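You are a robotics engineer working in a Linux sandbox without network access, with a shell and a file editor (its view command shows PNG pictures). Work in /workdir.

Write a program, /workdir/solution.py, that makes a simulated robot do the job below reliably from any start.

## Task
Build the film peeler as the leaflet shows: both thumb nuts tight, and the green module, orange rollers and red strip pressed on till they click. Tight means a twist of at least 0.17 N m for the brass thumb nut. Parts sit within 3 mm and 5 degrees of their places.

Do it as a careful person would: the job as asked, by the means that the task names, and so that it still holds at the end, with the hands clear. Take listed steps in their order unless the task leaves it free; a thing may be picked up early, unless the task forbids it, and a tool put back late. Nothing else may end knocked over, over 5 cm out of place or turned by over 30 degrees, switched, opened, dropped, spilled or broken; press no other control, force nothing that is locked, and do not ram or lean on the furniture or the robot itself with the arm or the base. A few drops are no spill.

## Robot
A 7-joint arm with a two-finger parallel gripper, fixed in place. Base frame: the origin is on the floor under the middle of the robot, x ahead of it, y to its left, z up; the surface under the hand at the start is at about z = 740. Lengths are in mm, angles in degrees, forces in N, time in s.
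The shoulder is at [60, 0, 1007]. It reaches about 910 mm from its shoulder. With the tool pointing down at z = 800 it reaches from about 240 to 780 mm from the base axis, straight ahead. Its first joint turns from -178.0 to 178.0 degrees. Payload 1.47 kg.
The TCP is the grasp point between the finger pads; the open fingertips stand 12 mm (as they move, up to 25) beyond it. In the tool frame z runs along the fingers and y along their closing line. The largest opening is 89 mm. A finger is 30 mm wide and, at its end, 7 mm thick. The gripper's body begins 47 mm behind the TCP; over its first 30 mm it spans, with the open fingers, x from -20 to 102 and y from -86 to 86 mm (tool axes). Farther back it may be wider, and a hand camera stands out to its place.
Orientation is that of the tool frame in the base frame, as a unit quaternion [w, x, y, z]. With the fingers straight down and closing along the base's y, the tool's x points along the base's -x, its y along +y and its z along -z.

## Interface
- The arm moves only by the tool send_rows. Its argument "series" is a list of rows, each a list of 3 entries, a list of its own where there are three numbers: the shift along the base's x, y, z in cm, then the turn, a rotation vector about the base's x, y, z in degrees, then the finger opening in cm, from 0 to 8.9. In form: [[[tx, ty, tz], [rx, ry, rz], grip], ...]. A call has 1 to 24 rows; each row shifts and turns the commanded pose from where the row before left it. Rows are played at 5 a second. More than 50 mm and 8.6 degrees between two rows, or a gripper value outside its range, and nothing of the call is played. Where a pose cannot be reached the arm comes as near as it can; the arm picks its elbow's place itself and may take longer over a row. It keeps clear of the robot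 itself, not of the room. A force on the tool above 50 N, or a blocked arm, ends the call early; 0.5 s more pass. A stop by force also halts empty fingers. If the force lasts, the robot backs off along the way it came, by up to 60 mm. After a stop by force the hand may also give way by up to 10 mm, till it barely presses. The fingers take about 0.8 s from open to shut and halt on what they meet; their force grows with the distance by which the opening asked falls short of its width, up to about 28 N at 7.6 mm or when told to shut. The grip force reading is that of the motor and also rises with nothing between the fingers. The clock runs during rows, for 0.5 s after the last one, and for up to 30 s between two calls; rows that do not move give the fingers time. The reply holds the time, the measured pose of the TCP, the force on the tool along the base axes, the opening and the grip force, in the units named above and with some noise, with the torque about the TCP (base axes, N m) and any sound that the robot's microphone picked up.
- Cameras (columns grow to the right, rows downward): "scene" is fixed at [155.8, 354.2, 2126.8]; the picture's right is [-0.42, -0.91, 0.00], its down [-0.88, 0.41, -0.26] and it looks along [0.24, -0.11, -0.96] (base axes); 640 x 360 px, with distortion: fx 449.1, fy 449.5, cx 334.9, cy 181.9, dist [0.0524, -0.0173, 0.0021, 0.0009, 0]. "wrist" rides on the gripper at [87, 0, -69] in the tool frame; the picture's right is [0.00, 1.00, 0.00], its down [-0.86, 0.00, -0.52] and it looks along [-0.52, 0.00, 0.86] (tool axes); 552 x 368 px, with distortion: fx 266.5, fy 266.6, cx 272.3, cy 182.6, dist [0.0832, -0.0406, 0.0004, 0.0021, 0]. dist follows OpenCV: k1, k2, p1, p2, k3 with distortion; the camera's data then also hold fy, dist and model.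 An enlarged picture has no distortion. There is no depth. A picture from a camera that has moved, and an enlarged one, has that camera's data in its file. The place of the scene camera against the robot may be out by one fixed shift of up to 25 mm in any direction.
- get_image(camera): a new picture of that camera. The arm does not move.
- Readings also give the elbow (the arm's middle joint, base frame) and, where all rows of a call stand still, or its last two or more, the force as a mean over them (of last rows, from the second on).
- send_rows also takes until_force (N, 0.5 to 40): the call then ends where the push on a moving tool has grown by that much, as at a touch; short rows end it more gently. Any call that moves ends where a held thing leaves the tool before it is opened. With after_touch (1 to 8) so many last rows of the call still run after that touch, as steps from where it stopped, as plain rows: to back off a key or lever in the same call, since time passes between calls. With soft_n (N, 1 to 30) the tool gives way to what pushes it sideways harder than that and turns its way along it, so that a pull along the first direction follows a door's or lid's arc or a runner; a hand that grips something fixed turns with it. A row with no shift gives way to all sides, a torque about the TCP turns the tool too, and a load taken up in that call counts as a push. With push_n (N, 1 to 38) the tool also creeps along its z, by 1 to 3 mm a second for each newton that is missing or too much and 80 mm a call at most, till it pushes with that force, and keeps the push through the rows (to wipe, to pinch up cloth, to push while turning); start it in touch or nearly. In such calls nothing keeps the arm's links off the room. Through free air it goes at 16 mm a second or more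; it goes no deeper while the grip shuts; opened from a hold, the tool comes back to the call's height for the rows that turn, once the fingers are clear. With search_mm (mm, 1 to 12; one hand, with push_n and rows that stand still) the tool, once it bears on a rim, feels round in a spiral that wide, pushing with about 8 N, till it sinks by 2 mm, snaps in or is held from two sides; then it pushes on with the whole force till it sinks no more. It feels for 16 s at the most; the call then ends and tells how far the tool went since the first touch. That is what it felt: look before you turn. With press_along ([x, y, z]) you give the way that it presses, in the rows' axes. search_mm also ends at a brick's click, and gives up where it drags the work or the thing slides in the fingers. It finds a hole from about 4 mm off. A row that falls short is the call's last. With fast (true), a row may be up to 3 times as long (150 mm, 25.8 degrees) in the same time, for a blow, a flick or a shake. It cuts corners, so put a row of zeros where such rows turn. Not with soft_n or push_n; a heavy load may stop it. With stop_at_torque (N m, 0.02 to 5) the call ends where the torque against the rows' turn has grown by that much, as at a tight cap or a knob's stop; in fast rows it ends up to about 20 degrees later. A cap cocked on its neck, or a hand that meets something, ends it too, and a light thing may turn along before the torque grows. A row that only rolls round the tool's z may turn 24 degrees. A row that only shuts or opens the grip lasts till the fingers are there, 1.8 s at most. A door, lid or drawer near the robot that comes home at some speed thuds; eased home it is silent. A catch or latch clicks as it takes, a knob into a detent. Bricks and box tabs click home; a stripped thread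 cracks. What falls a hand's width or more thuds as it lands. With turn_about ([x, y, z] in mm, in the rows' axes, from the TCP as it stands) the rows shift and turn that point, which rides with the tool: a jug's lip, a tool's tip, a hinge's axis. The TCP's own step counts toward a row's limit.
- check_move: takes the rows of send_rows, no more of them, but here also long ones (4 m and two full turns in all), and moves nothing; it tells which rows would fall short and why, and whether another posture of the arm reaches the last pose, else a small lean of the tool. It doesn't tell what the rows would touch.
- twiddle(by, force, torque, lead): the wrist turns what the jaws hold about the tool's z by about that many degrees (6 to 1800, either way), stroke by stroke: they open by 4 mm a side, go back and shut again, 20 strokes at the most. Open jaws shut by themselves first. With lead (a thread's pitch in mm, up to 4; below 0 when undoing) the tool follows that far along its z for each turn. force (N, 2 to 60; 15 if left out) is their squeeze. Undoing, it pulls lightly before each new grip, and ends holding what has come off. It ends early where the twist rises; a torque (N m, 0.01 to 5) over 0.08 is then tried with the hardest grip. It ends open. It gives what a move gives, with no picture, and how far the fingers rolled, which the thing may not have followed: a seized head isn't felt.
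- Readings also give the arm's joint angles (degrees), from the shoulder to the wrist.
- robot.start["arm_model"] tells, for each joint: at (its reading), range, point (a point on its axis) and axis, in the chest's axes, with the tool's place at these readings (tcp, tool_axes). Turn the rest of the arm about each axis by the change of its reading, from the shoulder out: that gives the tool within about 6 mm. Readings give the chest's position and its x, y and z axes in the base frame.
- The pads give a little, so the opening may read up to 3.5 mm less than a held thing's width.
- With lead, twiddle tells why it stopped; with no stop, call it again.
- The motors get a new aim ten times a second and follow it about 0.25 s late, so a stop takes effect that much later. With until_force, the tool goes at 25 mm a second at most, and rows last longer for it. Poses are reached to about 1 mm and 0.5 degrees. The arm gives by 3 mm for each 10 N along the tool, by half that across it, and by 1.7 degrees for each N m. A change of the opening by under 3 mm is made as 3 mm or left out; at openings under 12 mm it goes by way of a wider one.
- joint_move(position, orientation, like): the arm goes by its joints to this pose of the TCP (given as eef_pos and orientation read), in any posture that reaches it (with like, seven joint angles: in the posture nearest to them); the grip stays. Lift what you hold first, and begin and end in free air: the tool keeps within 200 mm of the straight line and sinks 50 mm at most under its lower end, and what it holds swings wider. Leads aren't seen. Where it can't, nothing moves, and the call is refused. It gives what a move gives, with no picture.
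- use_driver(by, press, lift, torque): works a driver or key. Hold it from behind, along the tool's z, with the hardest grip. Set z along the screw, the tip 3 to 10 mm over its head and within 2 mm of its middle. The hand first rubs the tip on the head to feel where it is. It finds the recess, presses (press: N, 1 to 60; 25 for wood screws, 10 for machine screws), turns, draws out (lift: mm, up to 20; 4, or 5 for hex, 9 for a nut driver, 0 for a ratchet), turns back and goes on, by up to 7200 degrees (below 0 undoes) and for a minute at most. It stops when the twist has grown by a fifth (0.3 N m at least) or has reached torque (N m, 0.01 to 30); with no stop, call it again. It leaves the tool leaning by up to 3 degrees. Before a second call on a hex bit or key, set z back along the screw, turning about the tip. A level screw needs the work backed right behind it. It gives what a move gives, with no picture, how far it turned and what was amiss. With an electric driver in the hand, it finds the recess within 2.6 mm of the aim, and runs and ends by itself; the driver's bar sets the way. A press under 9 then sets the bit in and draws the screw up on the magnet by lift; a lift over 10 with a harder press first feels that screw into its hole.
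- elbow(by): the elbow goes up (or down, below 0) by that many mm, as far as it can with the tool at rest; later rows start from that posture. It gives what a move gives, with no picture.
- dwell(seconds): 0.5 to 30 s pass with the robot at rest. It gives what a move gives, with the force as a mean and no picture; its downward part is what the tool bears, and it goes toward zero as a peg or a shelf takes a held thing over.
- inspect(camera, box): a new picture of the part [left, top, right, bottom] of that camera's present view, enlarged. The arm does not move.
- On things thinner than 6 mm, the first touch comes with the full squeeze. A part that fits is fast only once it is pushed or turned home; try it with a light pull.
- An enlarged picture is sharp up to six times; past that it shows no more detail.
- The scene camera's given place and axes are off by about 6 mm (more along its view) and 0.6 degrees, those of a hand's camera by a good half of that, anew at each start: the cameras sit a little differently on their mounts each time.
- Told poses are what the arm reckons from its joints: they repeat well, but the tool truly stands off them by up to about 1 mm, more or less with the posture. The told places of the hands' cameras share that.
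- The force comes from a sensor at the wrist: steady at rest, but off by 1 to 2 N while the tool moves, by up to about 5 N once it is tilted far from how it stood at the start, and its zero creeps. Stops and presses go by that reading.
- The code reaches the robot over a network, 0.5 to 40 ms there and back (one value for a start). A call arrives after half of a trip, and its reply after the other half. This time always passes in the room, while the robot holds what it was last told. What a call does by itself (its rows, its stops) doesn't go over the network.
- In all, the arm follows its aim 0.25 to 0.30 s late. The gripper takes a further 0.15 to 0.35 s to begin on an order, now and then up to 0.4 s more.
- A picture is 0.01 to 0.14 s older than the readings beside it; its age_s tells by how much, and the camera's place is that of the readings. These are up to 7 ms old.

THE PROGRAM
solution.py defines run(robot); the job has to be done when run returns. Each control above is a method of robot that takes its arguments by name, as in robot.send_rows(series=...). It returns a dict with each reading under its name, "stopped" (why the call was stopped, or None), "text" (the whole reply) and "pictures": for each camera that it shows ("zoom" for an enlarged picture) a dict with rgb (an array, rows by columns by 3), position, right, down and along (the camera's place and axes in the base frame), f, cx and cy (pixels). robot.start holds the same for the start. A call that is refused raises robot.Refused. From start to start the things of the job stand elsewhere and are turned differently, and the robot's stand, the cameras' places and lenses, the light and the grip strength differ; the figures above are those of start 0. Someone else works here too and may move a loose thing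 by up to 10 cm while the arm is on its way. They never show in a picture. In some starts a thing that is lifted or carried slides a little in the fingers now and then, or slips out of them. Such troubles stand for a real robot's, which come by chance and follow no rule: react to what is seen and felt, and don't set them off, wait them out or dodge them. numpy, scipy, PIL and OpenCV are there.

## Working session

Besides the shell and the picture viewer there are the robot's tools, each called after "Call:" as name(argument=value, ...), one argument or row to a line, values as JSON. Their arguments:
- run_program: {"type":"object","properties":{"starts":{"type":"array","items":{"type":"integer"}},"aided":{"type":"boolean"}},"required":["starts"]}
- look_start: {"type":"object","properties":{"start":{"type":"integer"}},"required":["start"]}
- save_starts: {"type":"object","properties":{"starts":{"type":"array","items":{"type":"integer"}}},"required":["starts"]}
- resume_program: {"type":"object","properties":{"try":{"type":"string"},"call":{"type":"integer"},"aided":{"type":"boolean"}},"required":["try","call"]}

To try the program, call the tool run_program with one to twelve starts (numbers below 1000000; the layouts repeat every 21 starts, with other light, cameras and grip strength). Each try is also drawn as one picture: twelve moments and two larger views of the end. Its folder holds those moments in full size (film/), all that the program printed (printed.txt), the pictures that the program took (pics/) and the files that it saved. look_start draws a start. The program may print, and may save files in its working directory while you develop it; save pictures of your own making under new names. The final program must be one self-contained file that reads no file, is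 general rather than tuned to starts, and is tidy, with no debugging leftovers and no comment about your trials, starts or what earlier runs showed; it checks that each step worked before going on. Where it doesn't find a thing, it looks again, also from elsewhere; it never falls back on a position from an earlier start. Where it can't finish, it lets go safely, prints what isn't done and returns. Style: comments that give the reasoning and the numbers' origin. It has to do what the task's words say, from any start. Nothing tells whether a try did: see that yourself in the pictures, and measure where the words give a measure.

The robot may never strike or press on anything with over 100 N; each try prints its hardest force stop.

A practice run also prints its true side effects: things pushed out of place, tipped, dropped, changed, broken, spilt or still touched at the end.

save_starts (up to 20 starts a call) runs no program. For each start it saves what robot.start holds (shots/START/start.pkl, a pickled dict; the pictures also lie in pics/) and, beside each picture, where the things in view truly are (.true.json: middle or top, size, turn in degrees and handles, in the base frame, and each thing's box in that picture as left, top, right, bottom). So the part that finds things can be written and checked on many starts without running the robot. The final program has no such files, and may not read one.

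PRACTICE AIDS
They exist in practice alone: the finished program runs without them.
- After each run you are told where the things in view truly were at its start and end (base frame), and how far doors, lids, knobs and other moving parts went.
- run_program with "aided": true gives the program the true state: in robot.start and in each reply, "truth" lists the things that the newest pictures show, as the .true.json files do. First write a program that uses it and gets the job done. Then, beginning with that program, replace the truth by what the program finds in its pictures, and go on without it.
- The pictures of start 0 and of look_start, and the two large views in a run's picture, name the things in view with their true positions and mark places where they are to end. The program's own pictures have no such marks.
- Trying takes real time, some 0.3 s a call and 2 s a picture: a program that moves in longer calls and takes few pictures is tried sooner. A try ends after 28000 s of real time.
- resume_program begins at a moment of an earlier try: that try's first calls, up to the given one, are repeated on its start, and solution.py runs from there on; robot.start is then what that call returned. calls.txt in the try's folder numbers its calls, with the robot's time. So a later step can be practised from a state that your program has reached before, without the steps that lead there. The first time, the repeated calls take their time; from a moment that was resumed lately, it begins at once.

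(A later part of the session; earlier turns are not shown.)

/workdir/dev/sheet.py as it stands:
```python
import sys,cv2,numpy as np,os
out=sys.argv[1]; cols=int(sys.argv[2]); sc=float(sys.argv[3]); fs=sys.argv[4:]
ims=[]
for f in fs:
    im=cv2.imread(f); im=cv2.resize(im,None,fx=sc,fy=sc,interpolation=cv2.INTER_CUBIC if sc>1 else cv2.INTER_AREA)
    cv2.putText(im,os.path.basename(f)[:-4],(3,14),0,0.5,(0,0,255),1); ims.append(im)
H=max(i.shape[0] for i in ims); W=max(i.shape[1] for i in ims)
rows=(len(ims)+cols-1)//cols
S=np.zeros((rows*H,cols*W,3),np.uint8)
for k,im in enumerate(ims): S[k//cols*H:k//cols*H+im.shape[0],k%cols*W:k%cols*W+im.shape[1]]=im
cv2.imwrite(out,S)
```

View /workdir/pics/s.png

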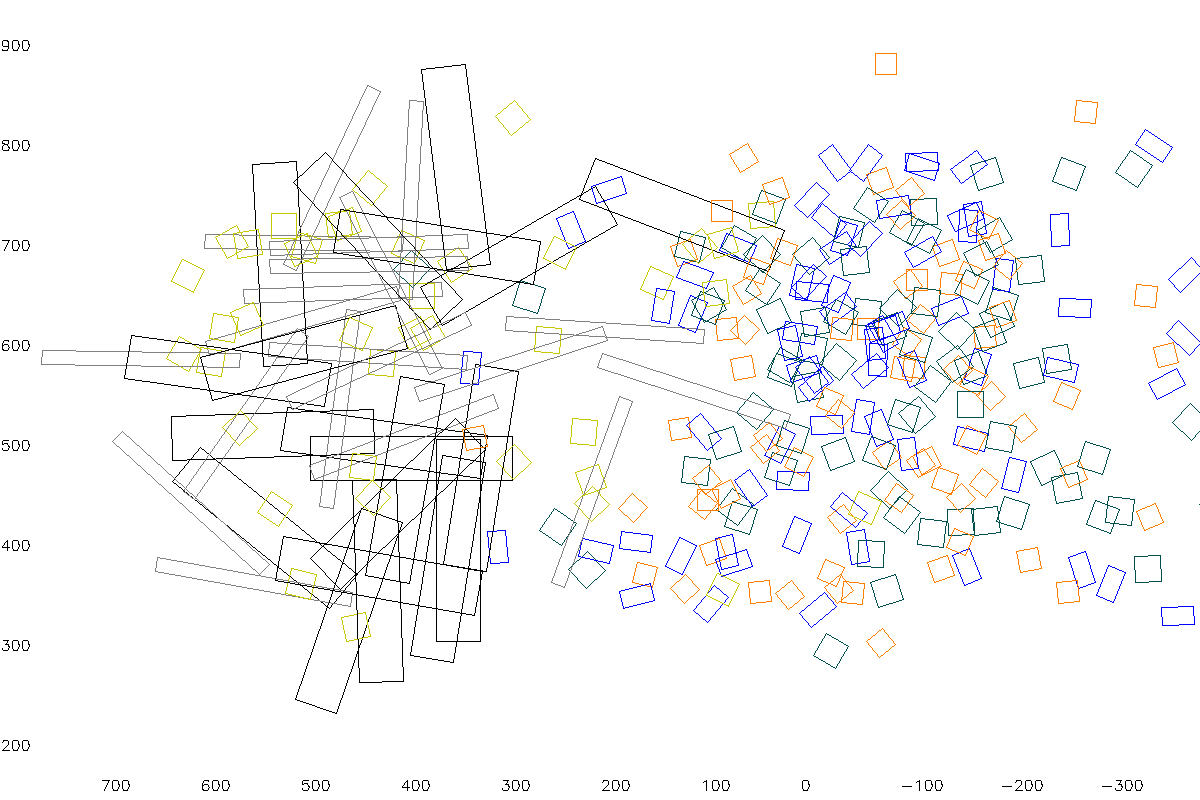

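```bash
cd /workdir && cat > dev/stats2.py <<'EOF'
import json,pickle,numpy as np,cv2
for s in range(20):
    seen={}
    for c in ['scene','wrist']:
        for t in json.load(open(f'shots/{s}/pics/000_{c}.true.json'))['things']:
            seen[(t['name'],tuple(t['centre']))]=t
    d=pickle.load(open(f'shots/{s}/start.pkl','rb'))
    p=d['arm_model']['point'][0]
    far=[(t['name'].split()[-1][:5]+t['name'][0],int(t['centre'][0]),int(t['centre'][1]),int(np.hypot(t['centre'][0]-p[0],t['centre'][1]-p[1]))) for t in seen.values() if np.hypot(t['centre'][0]-p[0],t['centre'][1]-p[1])>700]
    print(s,p,far)
EOF
python3 dev/stats2.py; python3 dev/sheet.py pics/s.png 4 0.75 $(for s in 10 11 12 13 14 15 16 17 18 19; do echo shots/$s/pics/000_scene.png; done) shots/16/pics/000_wrist.png shots/17/pics/000_wrist.png
```

```text
0 [60.0, 0.0, 0.0] [('barc', 629, 497, 755), ('nutb', 685, 345, 713), ('nutb', 726, 461, 809)]
1 [60.0, 0.0, 0.0] [('frames', 686, 520, 813), ('servob', 787, -66, 729), ('nutb', 596, 616, 816)]
2 [60.0, 0.0, 0.0] [('barc', 707, 496, 815), ('servob', 787, -35, 727), ('nutb', 588, 589, 791)]
3 [60.0, 0.0, 0.0] [('barc', 657, 457, 751), ('servob', 788, -122, 738), ('nutb', 706, 552, 849), ('nutb', 702, 493, 809)]
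4 [60.0, 0.0, 0.0] [('barc', 772, 468, 852), ('rolleb', 776, -187, 740), ('nutb', 622, 576, 804), ('rolleo', 886, -86, 830), ('rolleo', 769, -80, 713)]
5 [60.0, 0.0, 0.0] [('nutb', 654, 378, 704), ('nutb', 762, 430, 823)]
6 [60.0, 0.0, 0.0] [('barc', 591, 659, 846), ('rolleo', 758, -110, 706)]
7 [60.0, 0.0, 0.0] [('nutb', 726, 455, 806), ('nutb', 703, 392, 753)]
8 [60.0, 0.0, 0.0] [('barc', 536, 554, 730), ('rolleb', 681, 388, 732), ('nutb', 700, 499, 811)]
9 [60.0, 0.0, 0.0] [('frames', 597, 496, 731), ('barc', 705, 431, 775), ('nutb', 708, 568, 861), ('rolleo', 792, 56, 734)]
10 [60.0, 0.0, 0.0] [('rolleb', 709, -504, 821), ('servob', 596, -464, 708), ('rolleo', 655, -421, 728)]
11 [60.0, 0.0, 0.0] [('frames', 783, 344, 800), ('rolleo', 838, -286, 828)]
12 [60.0, 0.0, 0.0] [('barc', 750, 389, 792), ('servob', 804, -354, 823), ('rolleb', 776, -269, 764), ('nutb', 832, 287, 823)]
13 [60.0, 0.0, 0.0] [('frames', 709, 422, 774), ('nutb', 631, 553, 794)]
14 [60.0, 0.0, 0.0] [('barc', 667, 409, 731), ('servob', 783, -169, 742), ('nutb', 522, 560, 725)]
15 [60.0, 0.0, 0.0] [('barc', 447, 609, 721), ('nutb', 724, 516, 840), ('nutb', 616, 444, 711)]
16 [60.0, 0.0, 0.0] [('servob', 675, -386, 726), ('rolleo', 665, -467, 764)]
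17 [60.0, 0.0, 0.0] [('frames', 579, 572, 772), ('barc', 685, 431, 759), ('servob', 760, 191, 725), ('nutb', 674, 612, 866)]
18 [60.0, 0.0, 0.0] [('servob', 783, -122, 733)]
19 [60.0, 0.0, 0.0] [('frames', 703, 363, 738), ('rolleb', 781, -334, 794), ('servob', 720, -260, 709)]
```

View /workdir/pics/s.png

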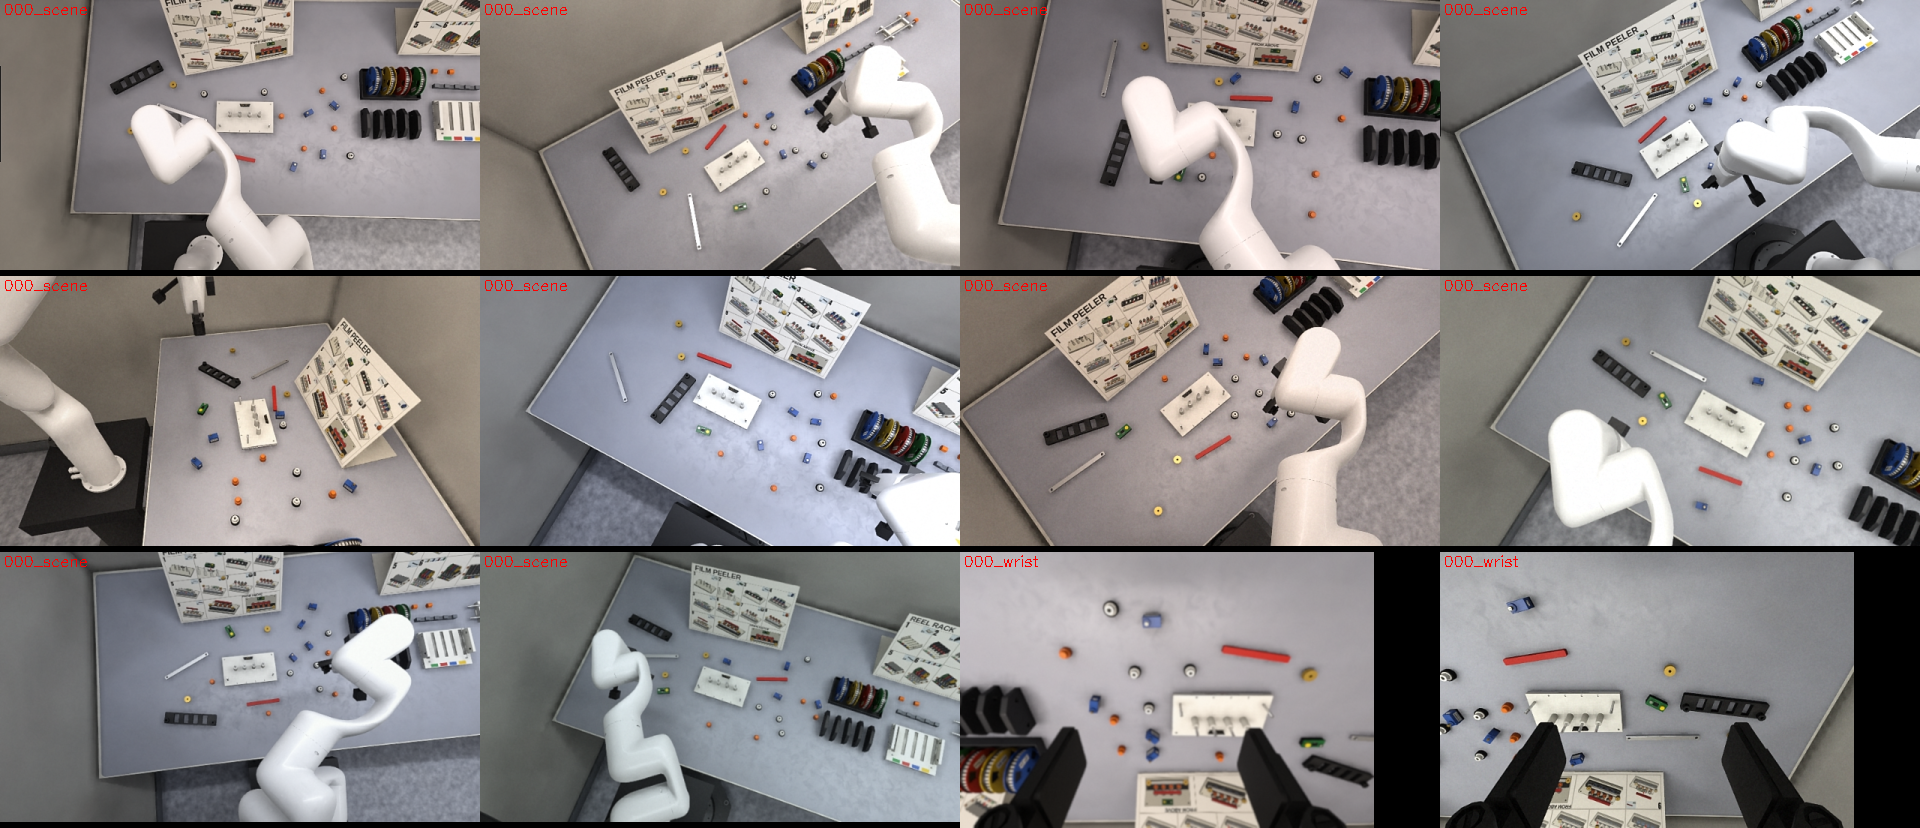

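```bash
cd /workdir
cat > dev/lib1.py <<'EOF'
import numpy as np, cv2, json
from scipy.spatial.transform import Rotation as Rot
def Rz(a): return Rot.from_euler('z',a,degrees=True).as_matrix()
def Ry(a): return Rot.from_euler('y',a,degrees=True).as_matrix()
def Rx(a): return Rot.from_euler('x',a,degrees=True).as_matrix()
DOWN = np.diag([1.,-1.,-1.])   # camera on +x side
def rod(w):
    return cv2.Rodrigues(np.asarray(w,float))[0]
class Kin:
    def __init__(s,start):
        m=start['arm_model']; s.q0=np.array(m['at']); c=np.array(start['chest position'])
        s.pt=np.array(m['point'])+c; s.ax=np.array(m['axis']); s.ax/=np.linalg.norm(s.ax,axis=1)[:,None]
        s.tcp=np.array(m['tcp'])+c; s.R=np.array(m['tool_axes']).T
    def fk(s,q):
        R=np.eye(3); t=np.zeros(3); P=[];A=[]
        for i in range(7):
            P.append(R@s.pt[i]+t); A.append(R@s.ax[i])
            Q=rod(s.ax[i]*np.radians(q[i]-s.q0[i])); t=t+R@(s.pt[i]-Q@s.pt[i]); R=R@Q
        return R@s.tcp+t,R@s.R,np.array(P),np.array(A)
    def ik(s,p,R):
        az=np.degrees(np.arctan2(p[1],p[0]-60)); yaw=np.degrees(np.arctan2(R[0,1],-R[1,1]))
        q=np.array([az,30,0,80,0,70,(az-yaw+180)%360-180.])
        for it in range(60):
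            pp,RR,P,A=s.fk(q)
            e=np.r_[p-pp,300*Rot.from_matrix(R@RR.T).as_rotvec()]
            if np.linalg.norm(e)<0.05: break
            J=np.c_[np.cross(A,pp-P),300*A].T; J[:,2]=0
            d=np.degrees(J.T@np.linalg.solve(J@J.T+25*np.eye(6),e))
            q+=d*min(1,20/np.abs(d).max())
        q[6]=(q[6]+180)%360-180
        return q,np.linalg.norm(e)
class Arm:
    def __init__(s, robot):
        s.r=robot; s.last=robot.start; s.k=Kin(robot.start)
        s.p=np.array(s.last['eef_pos'],float); s.R=s.ori(); s.g=8.9
    def ori(s):
        w,x,y,z=s.last['orientation']; return Rot.from_quat([x,y,z,w]).as_matrix()
    def go(s,p,R=None,g=None,step=45,**kw):
        p=np.array(p,float); R=s.R if R is None else R
        if g is not None: s.g=g/10
        rv=Rot.from_matrix(R@s.R.T).as_rotvec(degrees=True)
        n=int(max(1,np.ceil(np.linalg.norm(p-s.p)/step),np.ceil(np.linalg.norm(rv)/8)))
        rows=[[list((p-s.p)/n/10),list(rv/n),s.g]]*n
        for i in range(0,n,24):
            s.last=s.r.send_rows(series=rows[i:i+24],**kw)
        s.p=p; s.R=R
        return s.last
    def jm(s,p,R):
        p=np.array(p,float); q,e=s.k.ik(p,R)
        x,y,z,w=Rot.from_matrix(R).as_quat()
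        t0=s.last['time_s']
        s.last=s.r.joint_move(position=list(p),orientation=[w,x,y,z],like=list(q))
        s.p=p; s.R=R
        print('jm',p.round(1),q.round(1),round(e,2),'->',s.last['eef_pos'],s.last['joint angles'],s.last['stopped'],round(s.last['time_s']-t0,1))
        return s.last
def proj(pic,P):
    d=np.array(P,float)-pic['position']
    z=d@pic['along']; x=d@pic['right']/z; y=d@pic['down']/z
    k=pic.get('dist',np.zeros(5)); r2=x*x+y*y; s=1+k[0]*r2+k[1]*r2*r2
    return np.array([pic['cx']+pic['f']*x*s,pic['cy']+pic['f']*y*s])
def zoom(robot,pic,P,w=92,camera='wrist'):
    H,W=pic['rgb'].shape[:2]
    u,v=proj(pic,P); h=w*H/W
    u=np.clip(u,w/2,W-w/2); v=np.clip(v,h/2,H-h/2)
    return robot.inspect(camera=camera,box=[int(u-w/2),int(v-h/2),int(u+w/2),int(v+h/2)])
CAM=np.array([87,0,-69.]); AL=np.array([-0.5168,0,0.8561])
def view(a,P,d,yaw,tilt):
    "camera at distance d from P, looking at it; tilt = the view's angle from vertical"
    R=Rz(yaw)@Ry(tilt-31.1)@DOWN
    return a.jm(np.array(P)-R@(CAM+AL*d),R)
EOF
cat dev/lib1.py > solution.py; cat >> solution.py <<'EOF'
def run(robot):
    a=Arm(robot)
    def shot(P,d,yaw,tilt,w=None):
        try: r=view(a,P,d,yaw,tilt)
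        except robot.Refused as e: print('refused',P,yaw,tilt,e); return
        r=robot.get_image(camera='wrist')
        for t in r['truth']:
            if t['name'] in('peeler base','green driver module','leaflet'): seen[t['name']]=t
        if w: zoom(robot,r['pictures']['wrist'],P,w)
    seen={}
    B=[547,220,770]
    shot(B,220,0,0,300)
    shot(B,220,0,31,300)
    shot(B,220,90,31,300)
    shot(B,220,-90,31,300)
    shot([422,535,752],220,-39,45,300)
    shot([629,497,744],220,16,0,300)
    shot([629,497-90,744],190,16,0,92)
    shot([685,345,747],190,0,5,92)
    shot([636,227,745],220,0,5,200)
    shot([539,45,750],190,0,0,92)
    shot([539,45,750],190,0,55,92)
    shot([495,-87,750],190,0,0,92)
    shot([495,-87,750],190,0,55,92)
    shot([346,89,757],190,51,0,92)
    shot([346,89,757],190,51,55,92)
    shot([346,89,757],190,-39,55,92)
    shot([416,305,750],190,41,55,120)
    shot([416,305,750],190,131,50,120)
    print(seen)
    print(a.last['text'])
EOF
```

```text
(no output)
```

Call:
run_program(
  starts=[0],
  aided=true,
)

```text
start 0: the program ran to its end; ended at 40 s after 52 calls; force stops 0; side effects: none; picture: runs/006_start0/film.png
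truly, at the start (base frame, mm): servo frame middle [422.0, 535.0, 752.0], turned -129.0 degrees; clamp bar middle [629.0, 497.0, 744.0], turned -74.0 degrees; blue servo middle [720.0, 229.0, 757.0], turned -69.0 degrees; black pinch roller middle [707.0, 61.0, 750.0], turned 150.0 degrees; blue servo middle [712.0, -44.0, 757.0], turned 73.0 degrees; black pinch roller middle [539.0, 45.0, 750.0], turned -130.0 degrees; blue servo middle [346.0, 89.0, 757.0], turned 51.0 degrees; black pinch roller middle [380.0, 213.0, 750.0], turned 133.0 degrees; blue servo middle [668.0, -2.0, 757.0], turned -103.0 degrees; black pinch roller middle [703.0, 110.0, 750.0], turned -103.0 degrees; brass thumb nut middle [685.0, 345.0, 747.0], turned 33.0 degrees; brass thumb nut middle [726.0, 461.0, 747.0], turned 7.0 degrees; orange drive roller middle [697.0, -146.0, 750.0], turned -162.0 degrees; orange drive roller middle [620.0, 55.0, 750.0], turned -133.0 degrees; orange drive roller middle [495.0, -87.0, 750.0], turned 37.0 degrees; orange drive roller middle [307.0, -81.0, 750.0], turned -50.0 degrees
truly, at the end (base frame, mm): servo frame middle [422.0, 535.0, 752.0], turned -129.0 degrees; clamp bar middle [629.0, 497.0, 744.0], turned -74.0 degrees; blue servo middle [720.0, 229.0, 757.0], turned -69.0 degrees; black pinch roller middle [707.0, 61.0, 750.0], turned 150.0 degrees; blue servo middle [712.0, -44.0, 757.0], turned 73.0 degrees; black pinch roller middle [539.0, 45.0, 750.0], turned -130.0 degrees; blue servo middle [346.0, 89.0, 757.0], turned 51.0 degrees; black pinch roller middle [380.0, 213.0, 750.0], turned 133.0 degrees; blue servo middle [668.0, -2.0, 757.0], turned -103.0 degrees; black pinch roller middle [703.0, 110.0, 750.0], turned -103.0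 degrees; brass thumb nut middle [685.0, 345.0, 747.0], turned 33.0 degrees; brass thumb nut middle [726.0, 461.0, 747.0], turned 7.0 degrees; orange drive roller middle [697.0, -146.0, 750.0], turned -162.0 degrees; orange drive roller middle [620.0, 55.0, 750.0], turned -133.0 degrees; orange drive roller middle [495.0, -87.0, 750.0], turned 37.0 degrees; orange drive roller middle [307.0, -81.0, 750.0], turned -50.0 degrees
5 889.4] [ 2.170e+01  1.490e+01  0.000e+00  1.113e+02 -1.000e-01  5.380e+01
  1.118e+02] 0.01 -> [546.7, 193.4, 889.5] [25.0, 14.8, -3.6, 111.6, 1.1, 53.5, 110.7] None 4.2
jm [464.4 500.6 861.4] [46.6 40.8  0.  76.7 15.4 64.4 78.6] 0.0 -> [465.9, 499.3, 861.5] [46.0, 40.7, 0.5, 76.9, 15.2, 64.2, 78.7] None 2.2
jm [591.7 486.3 860. ] [ 44.4  39.8   0.   88.4 -32.   27.6  53.8] 0.0 -> [592.5, 485.1, 861.0] [44.4, 39.7, 0.0, 88.4, -31.6, 27.6, 53.3] None 2.5
jm [591.7 396.3 830. ] [ 36.4  32.8   0.  105.5 -40.9  15.9  57.4] 0.0 -> [591.3, 396.6, 830.4] [36.9, 32.8, -0.5, 105.5, -40.4, 16.0, 57.1] None 1.2
jm [653.8 345.  836. ] [ 32.3  37.6   0.   93.9 -28.8  29.2  55.2] 0.03 -> [653.7, 344.9, 836.0] [31.4, 37.6, 1.1, 93.7, -29.6, 29.6, 55.9] None 1.1
jm [607.5 227.  863.9] [ 23.2  18.7   0.  119.5 -30.2  20.1  49.7] 0.0 -> [607.6, 226.6, 863.8] [23.1, 18.7, 0.0, 119.6, -30.3, 19.9, 49.8] None 1.3
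jm [500.2  45.  836. ] [ -5.8   2.5   0.  146.6 -89.   -3.   84.1] 0.0 -> [500.4, 44.7, 836.3] [-4.9, 2.7, -0.9, 146.1, -91.7, -3.2, 86.9] None 1.9
jm [587.2  45.  831.1] [ 4.1 39.4  0.  82.   1.7 82.5  3.5] 0.0 -> [587.3, 44.3, 830.8] [3.9, 39.5, 0.4, 81.9, 1.3, 82.5, 3.9] None 2.5
jm [456.2 -87.  836. ] [ -2.4  -4.4   0.  153.3  91.2   1.2 -93.2] 0.0 -> [456.3, -87.6, 836.7] [-3.0, -4.6, 0.6, 153.5, 90.3, 1.3, -92.5] None 2.7
jm [543.2 -87.  831.1] [-8.6 31.7  0.  94.7 -3.6 77.2 -7.1] 0.0 -> [543.5, -86.7, 831.0] [-8.2, 31.7, -0.4, 94.8, -3.3, 77.1, -7.1] None 2.6
refused [346, 89, 757] 51 0 it found no way there; nothing moved
jm [376.3 126.4 838.1] [ 27.5   4.2   0.  133.7 -10.3  64.6 -17.2] 0.0 -> [377.0, 126.5, 838.3] [25.3, 4.5, 2.2, 133.4, -10.4, 64.9, -17.0] None 2.4
jm [383.4  58.7 838.1] [  1.   -0.6   0.  140.   17.4  60.5  28.7] 0.0 -> [383.5, 58.7, 838.6] [11.5, -0.7, -10.4, 140.0, 17.1, 60.6, 29.1] None 2.4
jm [452.4 336.6 831.1] [40.7 36.9  0.  86.1 -0.1 80.9 -0.3] 0.0 -> [452.2, 337.2, 830.6] [39.7, 37.3, 1.4, 85.6, -1.0, 81.3, 0.3] None 1.8
jm [389.1 335.9 835. ] [ 52.6  13.8   0.  123.3 -24.7  49.5 -61.2] 0.01 -> [389.4, 335.8, 834.9] [50.5, 14.0, 2.3, 123.1, -25.2, 49.9, -60.9] None 2.0
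{}
time_s: 39.9
eef_pos: [389.4, 335.8, 834.9]
orientation: [0.149, 0.408, 0.898, -0.069]
force: [-0.1, 0.0, 0.0]
ft_torque: [0.0, -0.01, -0.01]
finger_gap: 88.8
grip_force: 0.2
joint angles: [50.5, 14.0, 2.3, 123.1, -25.2, 49.9, -60.9]
elbow: [135.9, 95.2, 1279.2]
chest position: [-0.2, 0.1, 1006.7]
chest axes: [[1.0, 0.0, 0.0], [0.0, 1.0, 0.0], [0.0, 0.0, 1.0]]
```

```bash
cd /workdir/runs/006_start0/pics; head -5 ../printed.txt | cut -c1-200; ls *zoom.png | tr '\n' ' '; python3 /workdir/dev/sheet.py /workdir/pics/s.png 4 0.9 $(ls *zoom.png | tail -16)
```

```text
jm [508.2 220.  886. ] [ 26.2   0.8   0.  139.5 -50.2  17.2  71.7] 0.0 -> [507.7, 220.1, 885.9] [34.1, 0.8, -7.8, 139.6, -50.0, 17.4, 71.4] None 4.9
jm [573.5 220.  889.4] [ 23.2  21.    0.  102.6  -0.   56.3  23.2] 0.0 -> [574.2, 220.2, 889.5] [23.1, 21.0, 0.2, 102.8, -0.2, 55.8, 23.3] None 1.7
jm [547.  246.5 889.4] [ 2.680e+01  1.880e+01  0.000e+00  1.059e+02  1.000e-01  5.530e+01
 -6.330e+01] 0.0 -> [546.8, 246.8, 889.3] [25.7, 18.7, 1.3, 106.0, -0.4, 55.2, -62.9] None 2.5
jm [547.  193.5 889.4] [ 2.170e+01  1.490e+01  0.000e+00  1.113e+02 -1.000e-01  5.380e+01
003_zoom.png 007_zoom.png 010_zoom.png 014_zoom.png 017_zoom.png 020_zoom.png 024_zoom.png 027_zoom.png 030_zoom.png 033_zoom.png 037_zoom.png 040_zoom.png 044_zoom.png 048_zoom.png 051_zoom.png 055_zoom.png 058_zoom.png 
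```

View /workdir/pics/s.png

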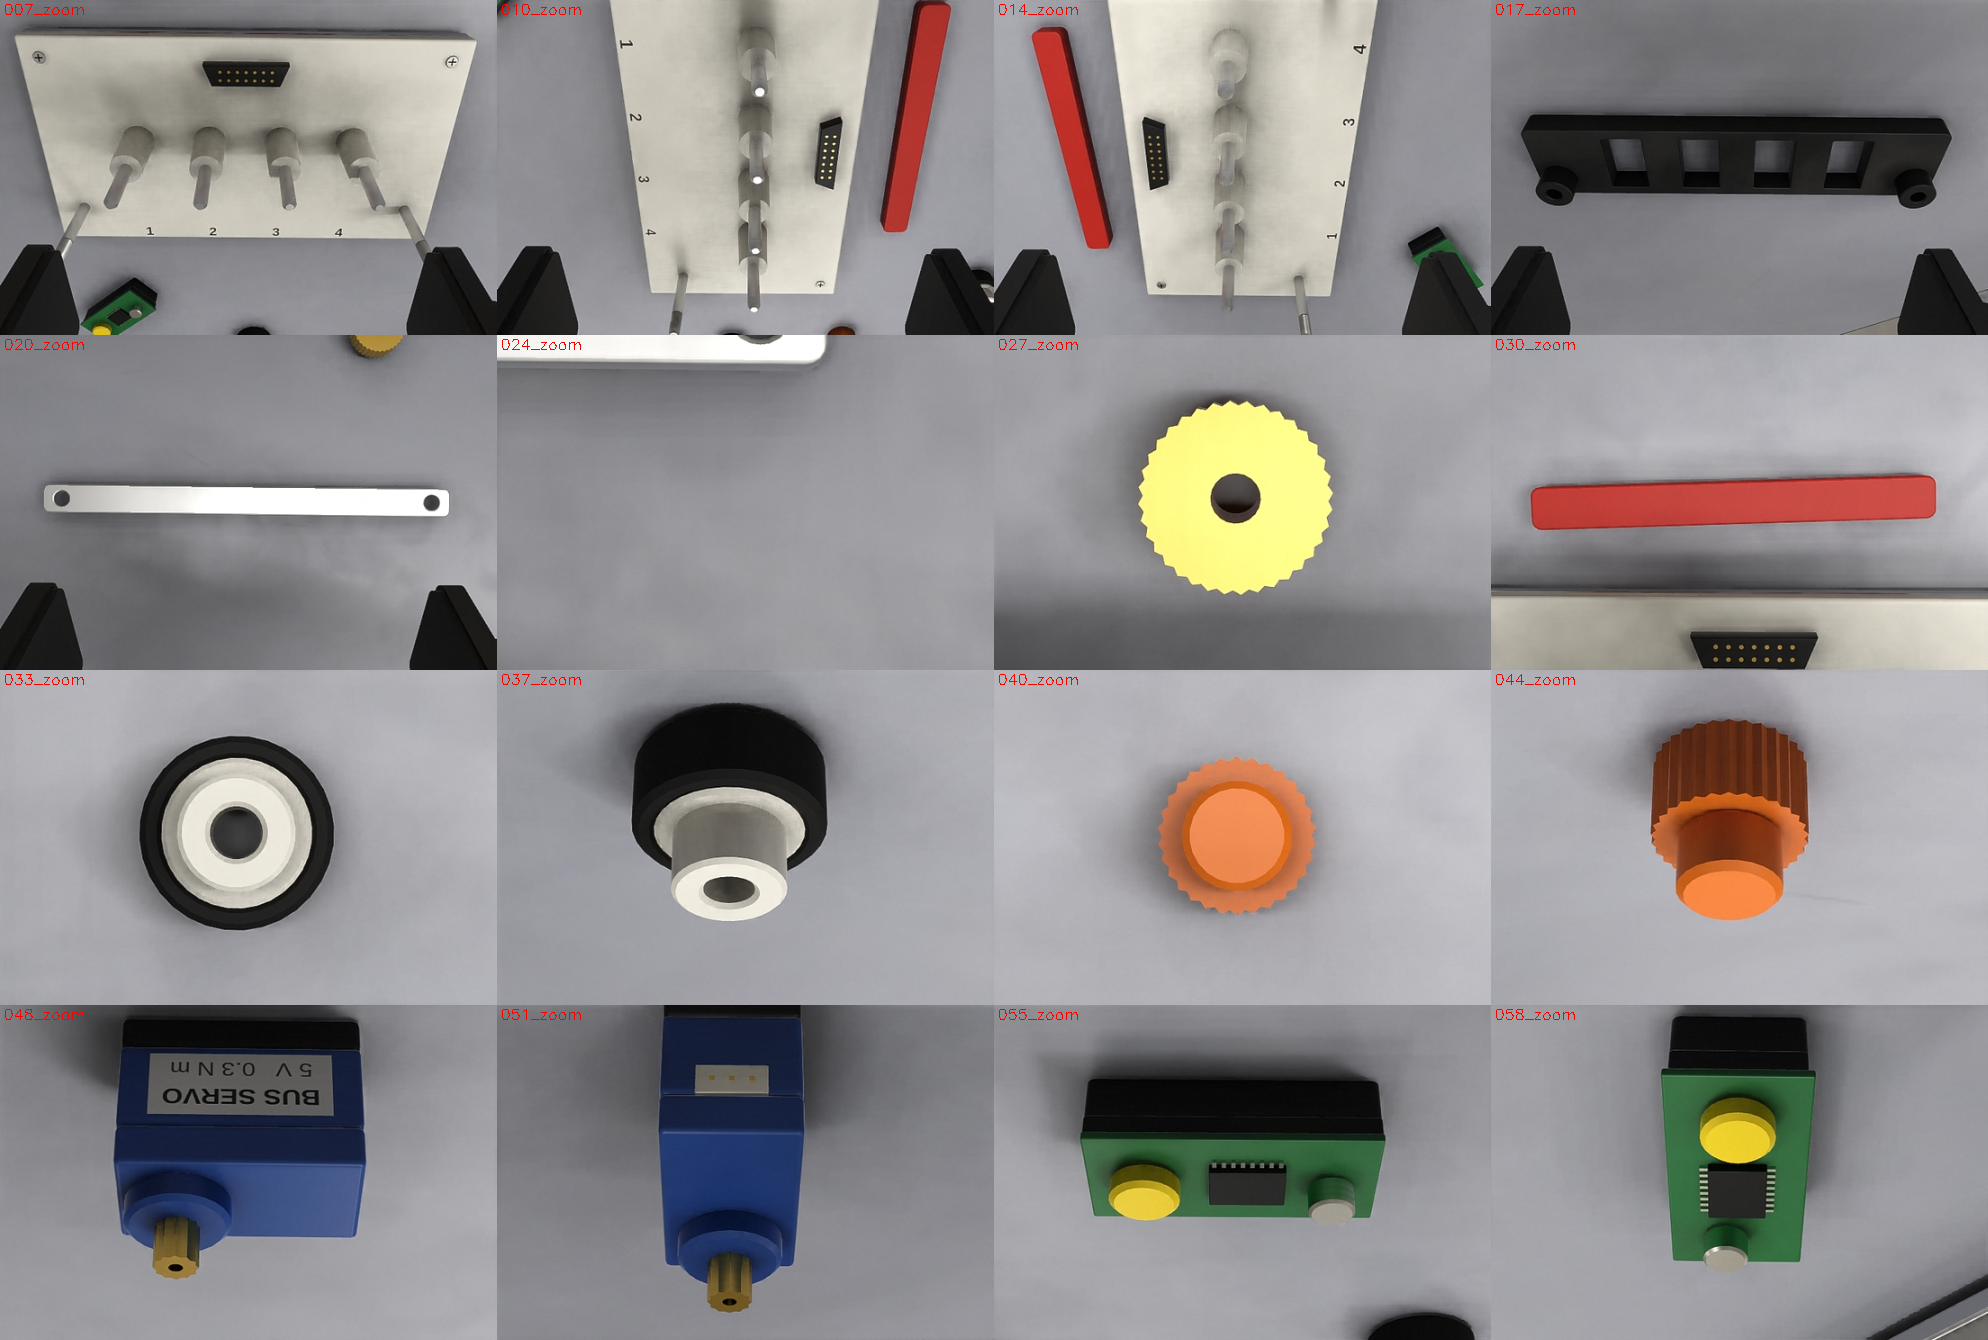

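```bash
cd /workdir && cat > dev/vis0.py <<'EOF'
"dev helpers: load pictures, triangulate, rectify"
import json,cv2,numpy as np
from scipy.optimize import least_squares
def load(f):
    d=json.load(open(f[:-4]+'.json')); d={k:(np.array(v) if isinstance(v,list) else v) for k,v in d.items()}
    d['rgb']=cv2.imread(f)[...,::-1].copy(); return d
def proj(p,P):
    d=np.asarray(P,float)-p['position']; z=d@p['along']
    return np.stack([p['cx']+p['f']*(d@p['right'])/z,p['cy']+p['f']*(d@p['down'])/z],-1)
def ray(p,u,v):
    return p['along']+p['right']*(u-p['cx'])/p['f']+p['down']*(v-p['cy'])/p['f']
def onz(p,u,v,z):
    r=ray(p,u,v); return p['position']+r*(z-p['position'][2])/r[2]
EOF
python3 - <<'EOF'
import cv2,numpy as np
def grid(f,sc=1.7):
    im=cv2.imread(f); im=cv2.resize(im,None,fx=sc,fy=sc,interpolation=cv2.INTER_CUBIC)
    im=(255*(im/255.)**0.7).astype(np.uint8)
    return im
a='runs/006_start0/pics/'; b='runs/005_start0/pics/'
cv2.imwrite('pics/s.png',np.vstack([np.hstack([grid(a+'003_zoom.png'),grid(b+'009_zoom.png')]),np.hstack([grid(b+'026_zoom.png'),grid(a+'017_zoom.png')])]))
EOF
```

```text
(no output)
```

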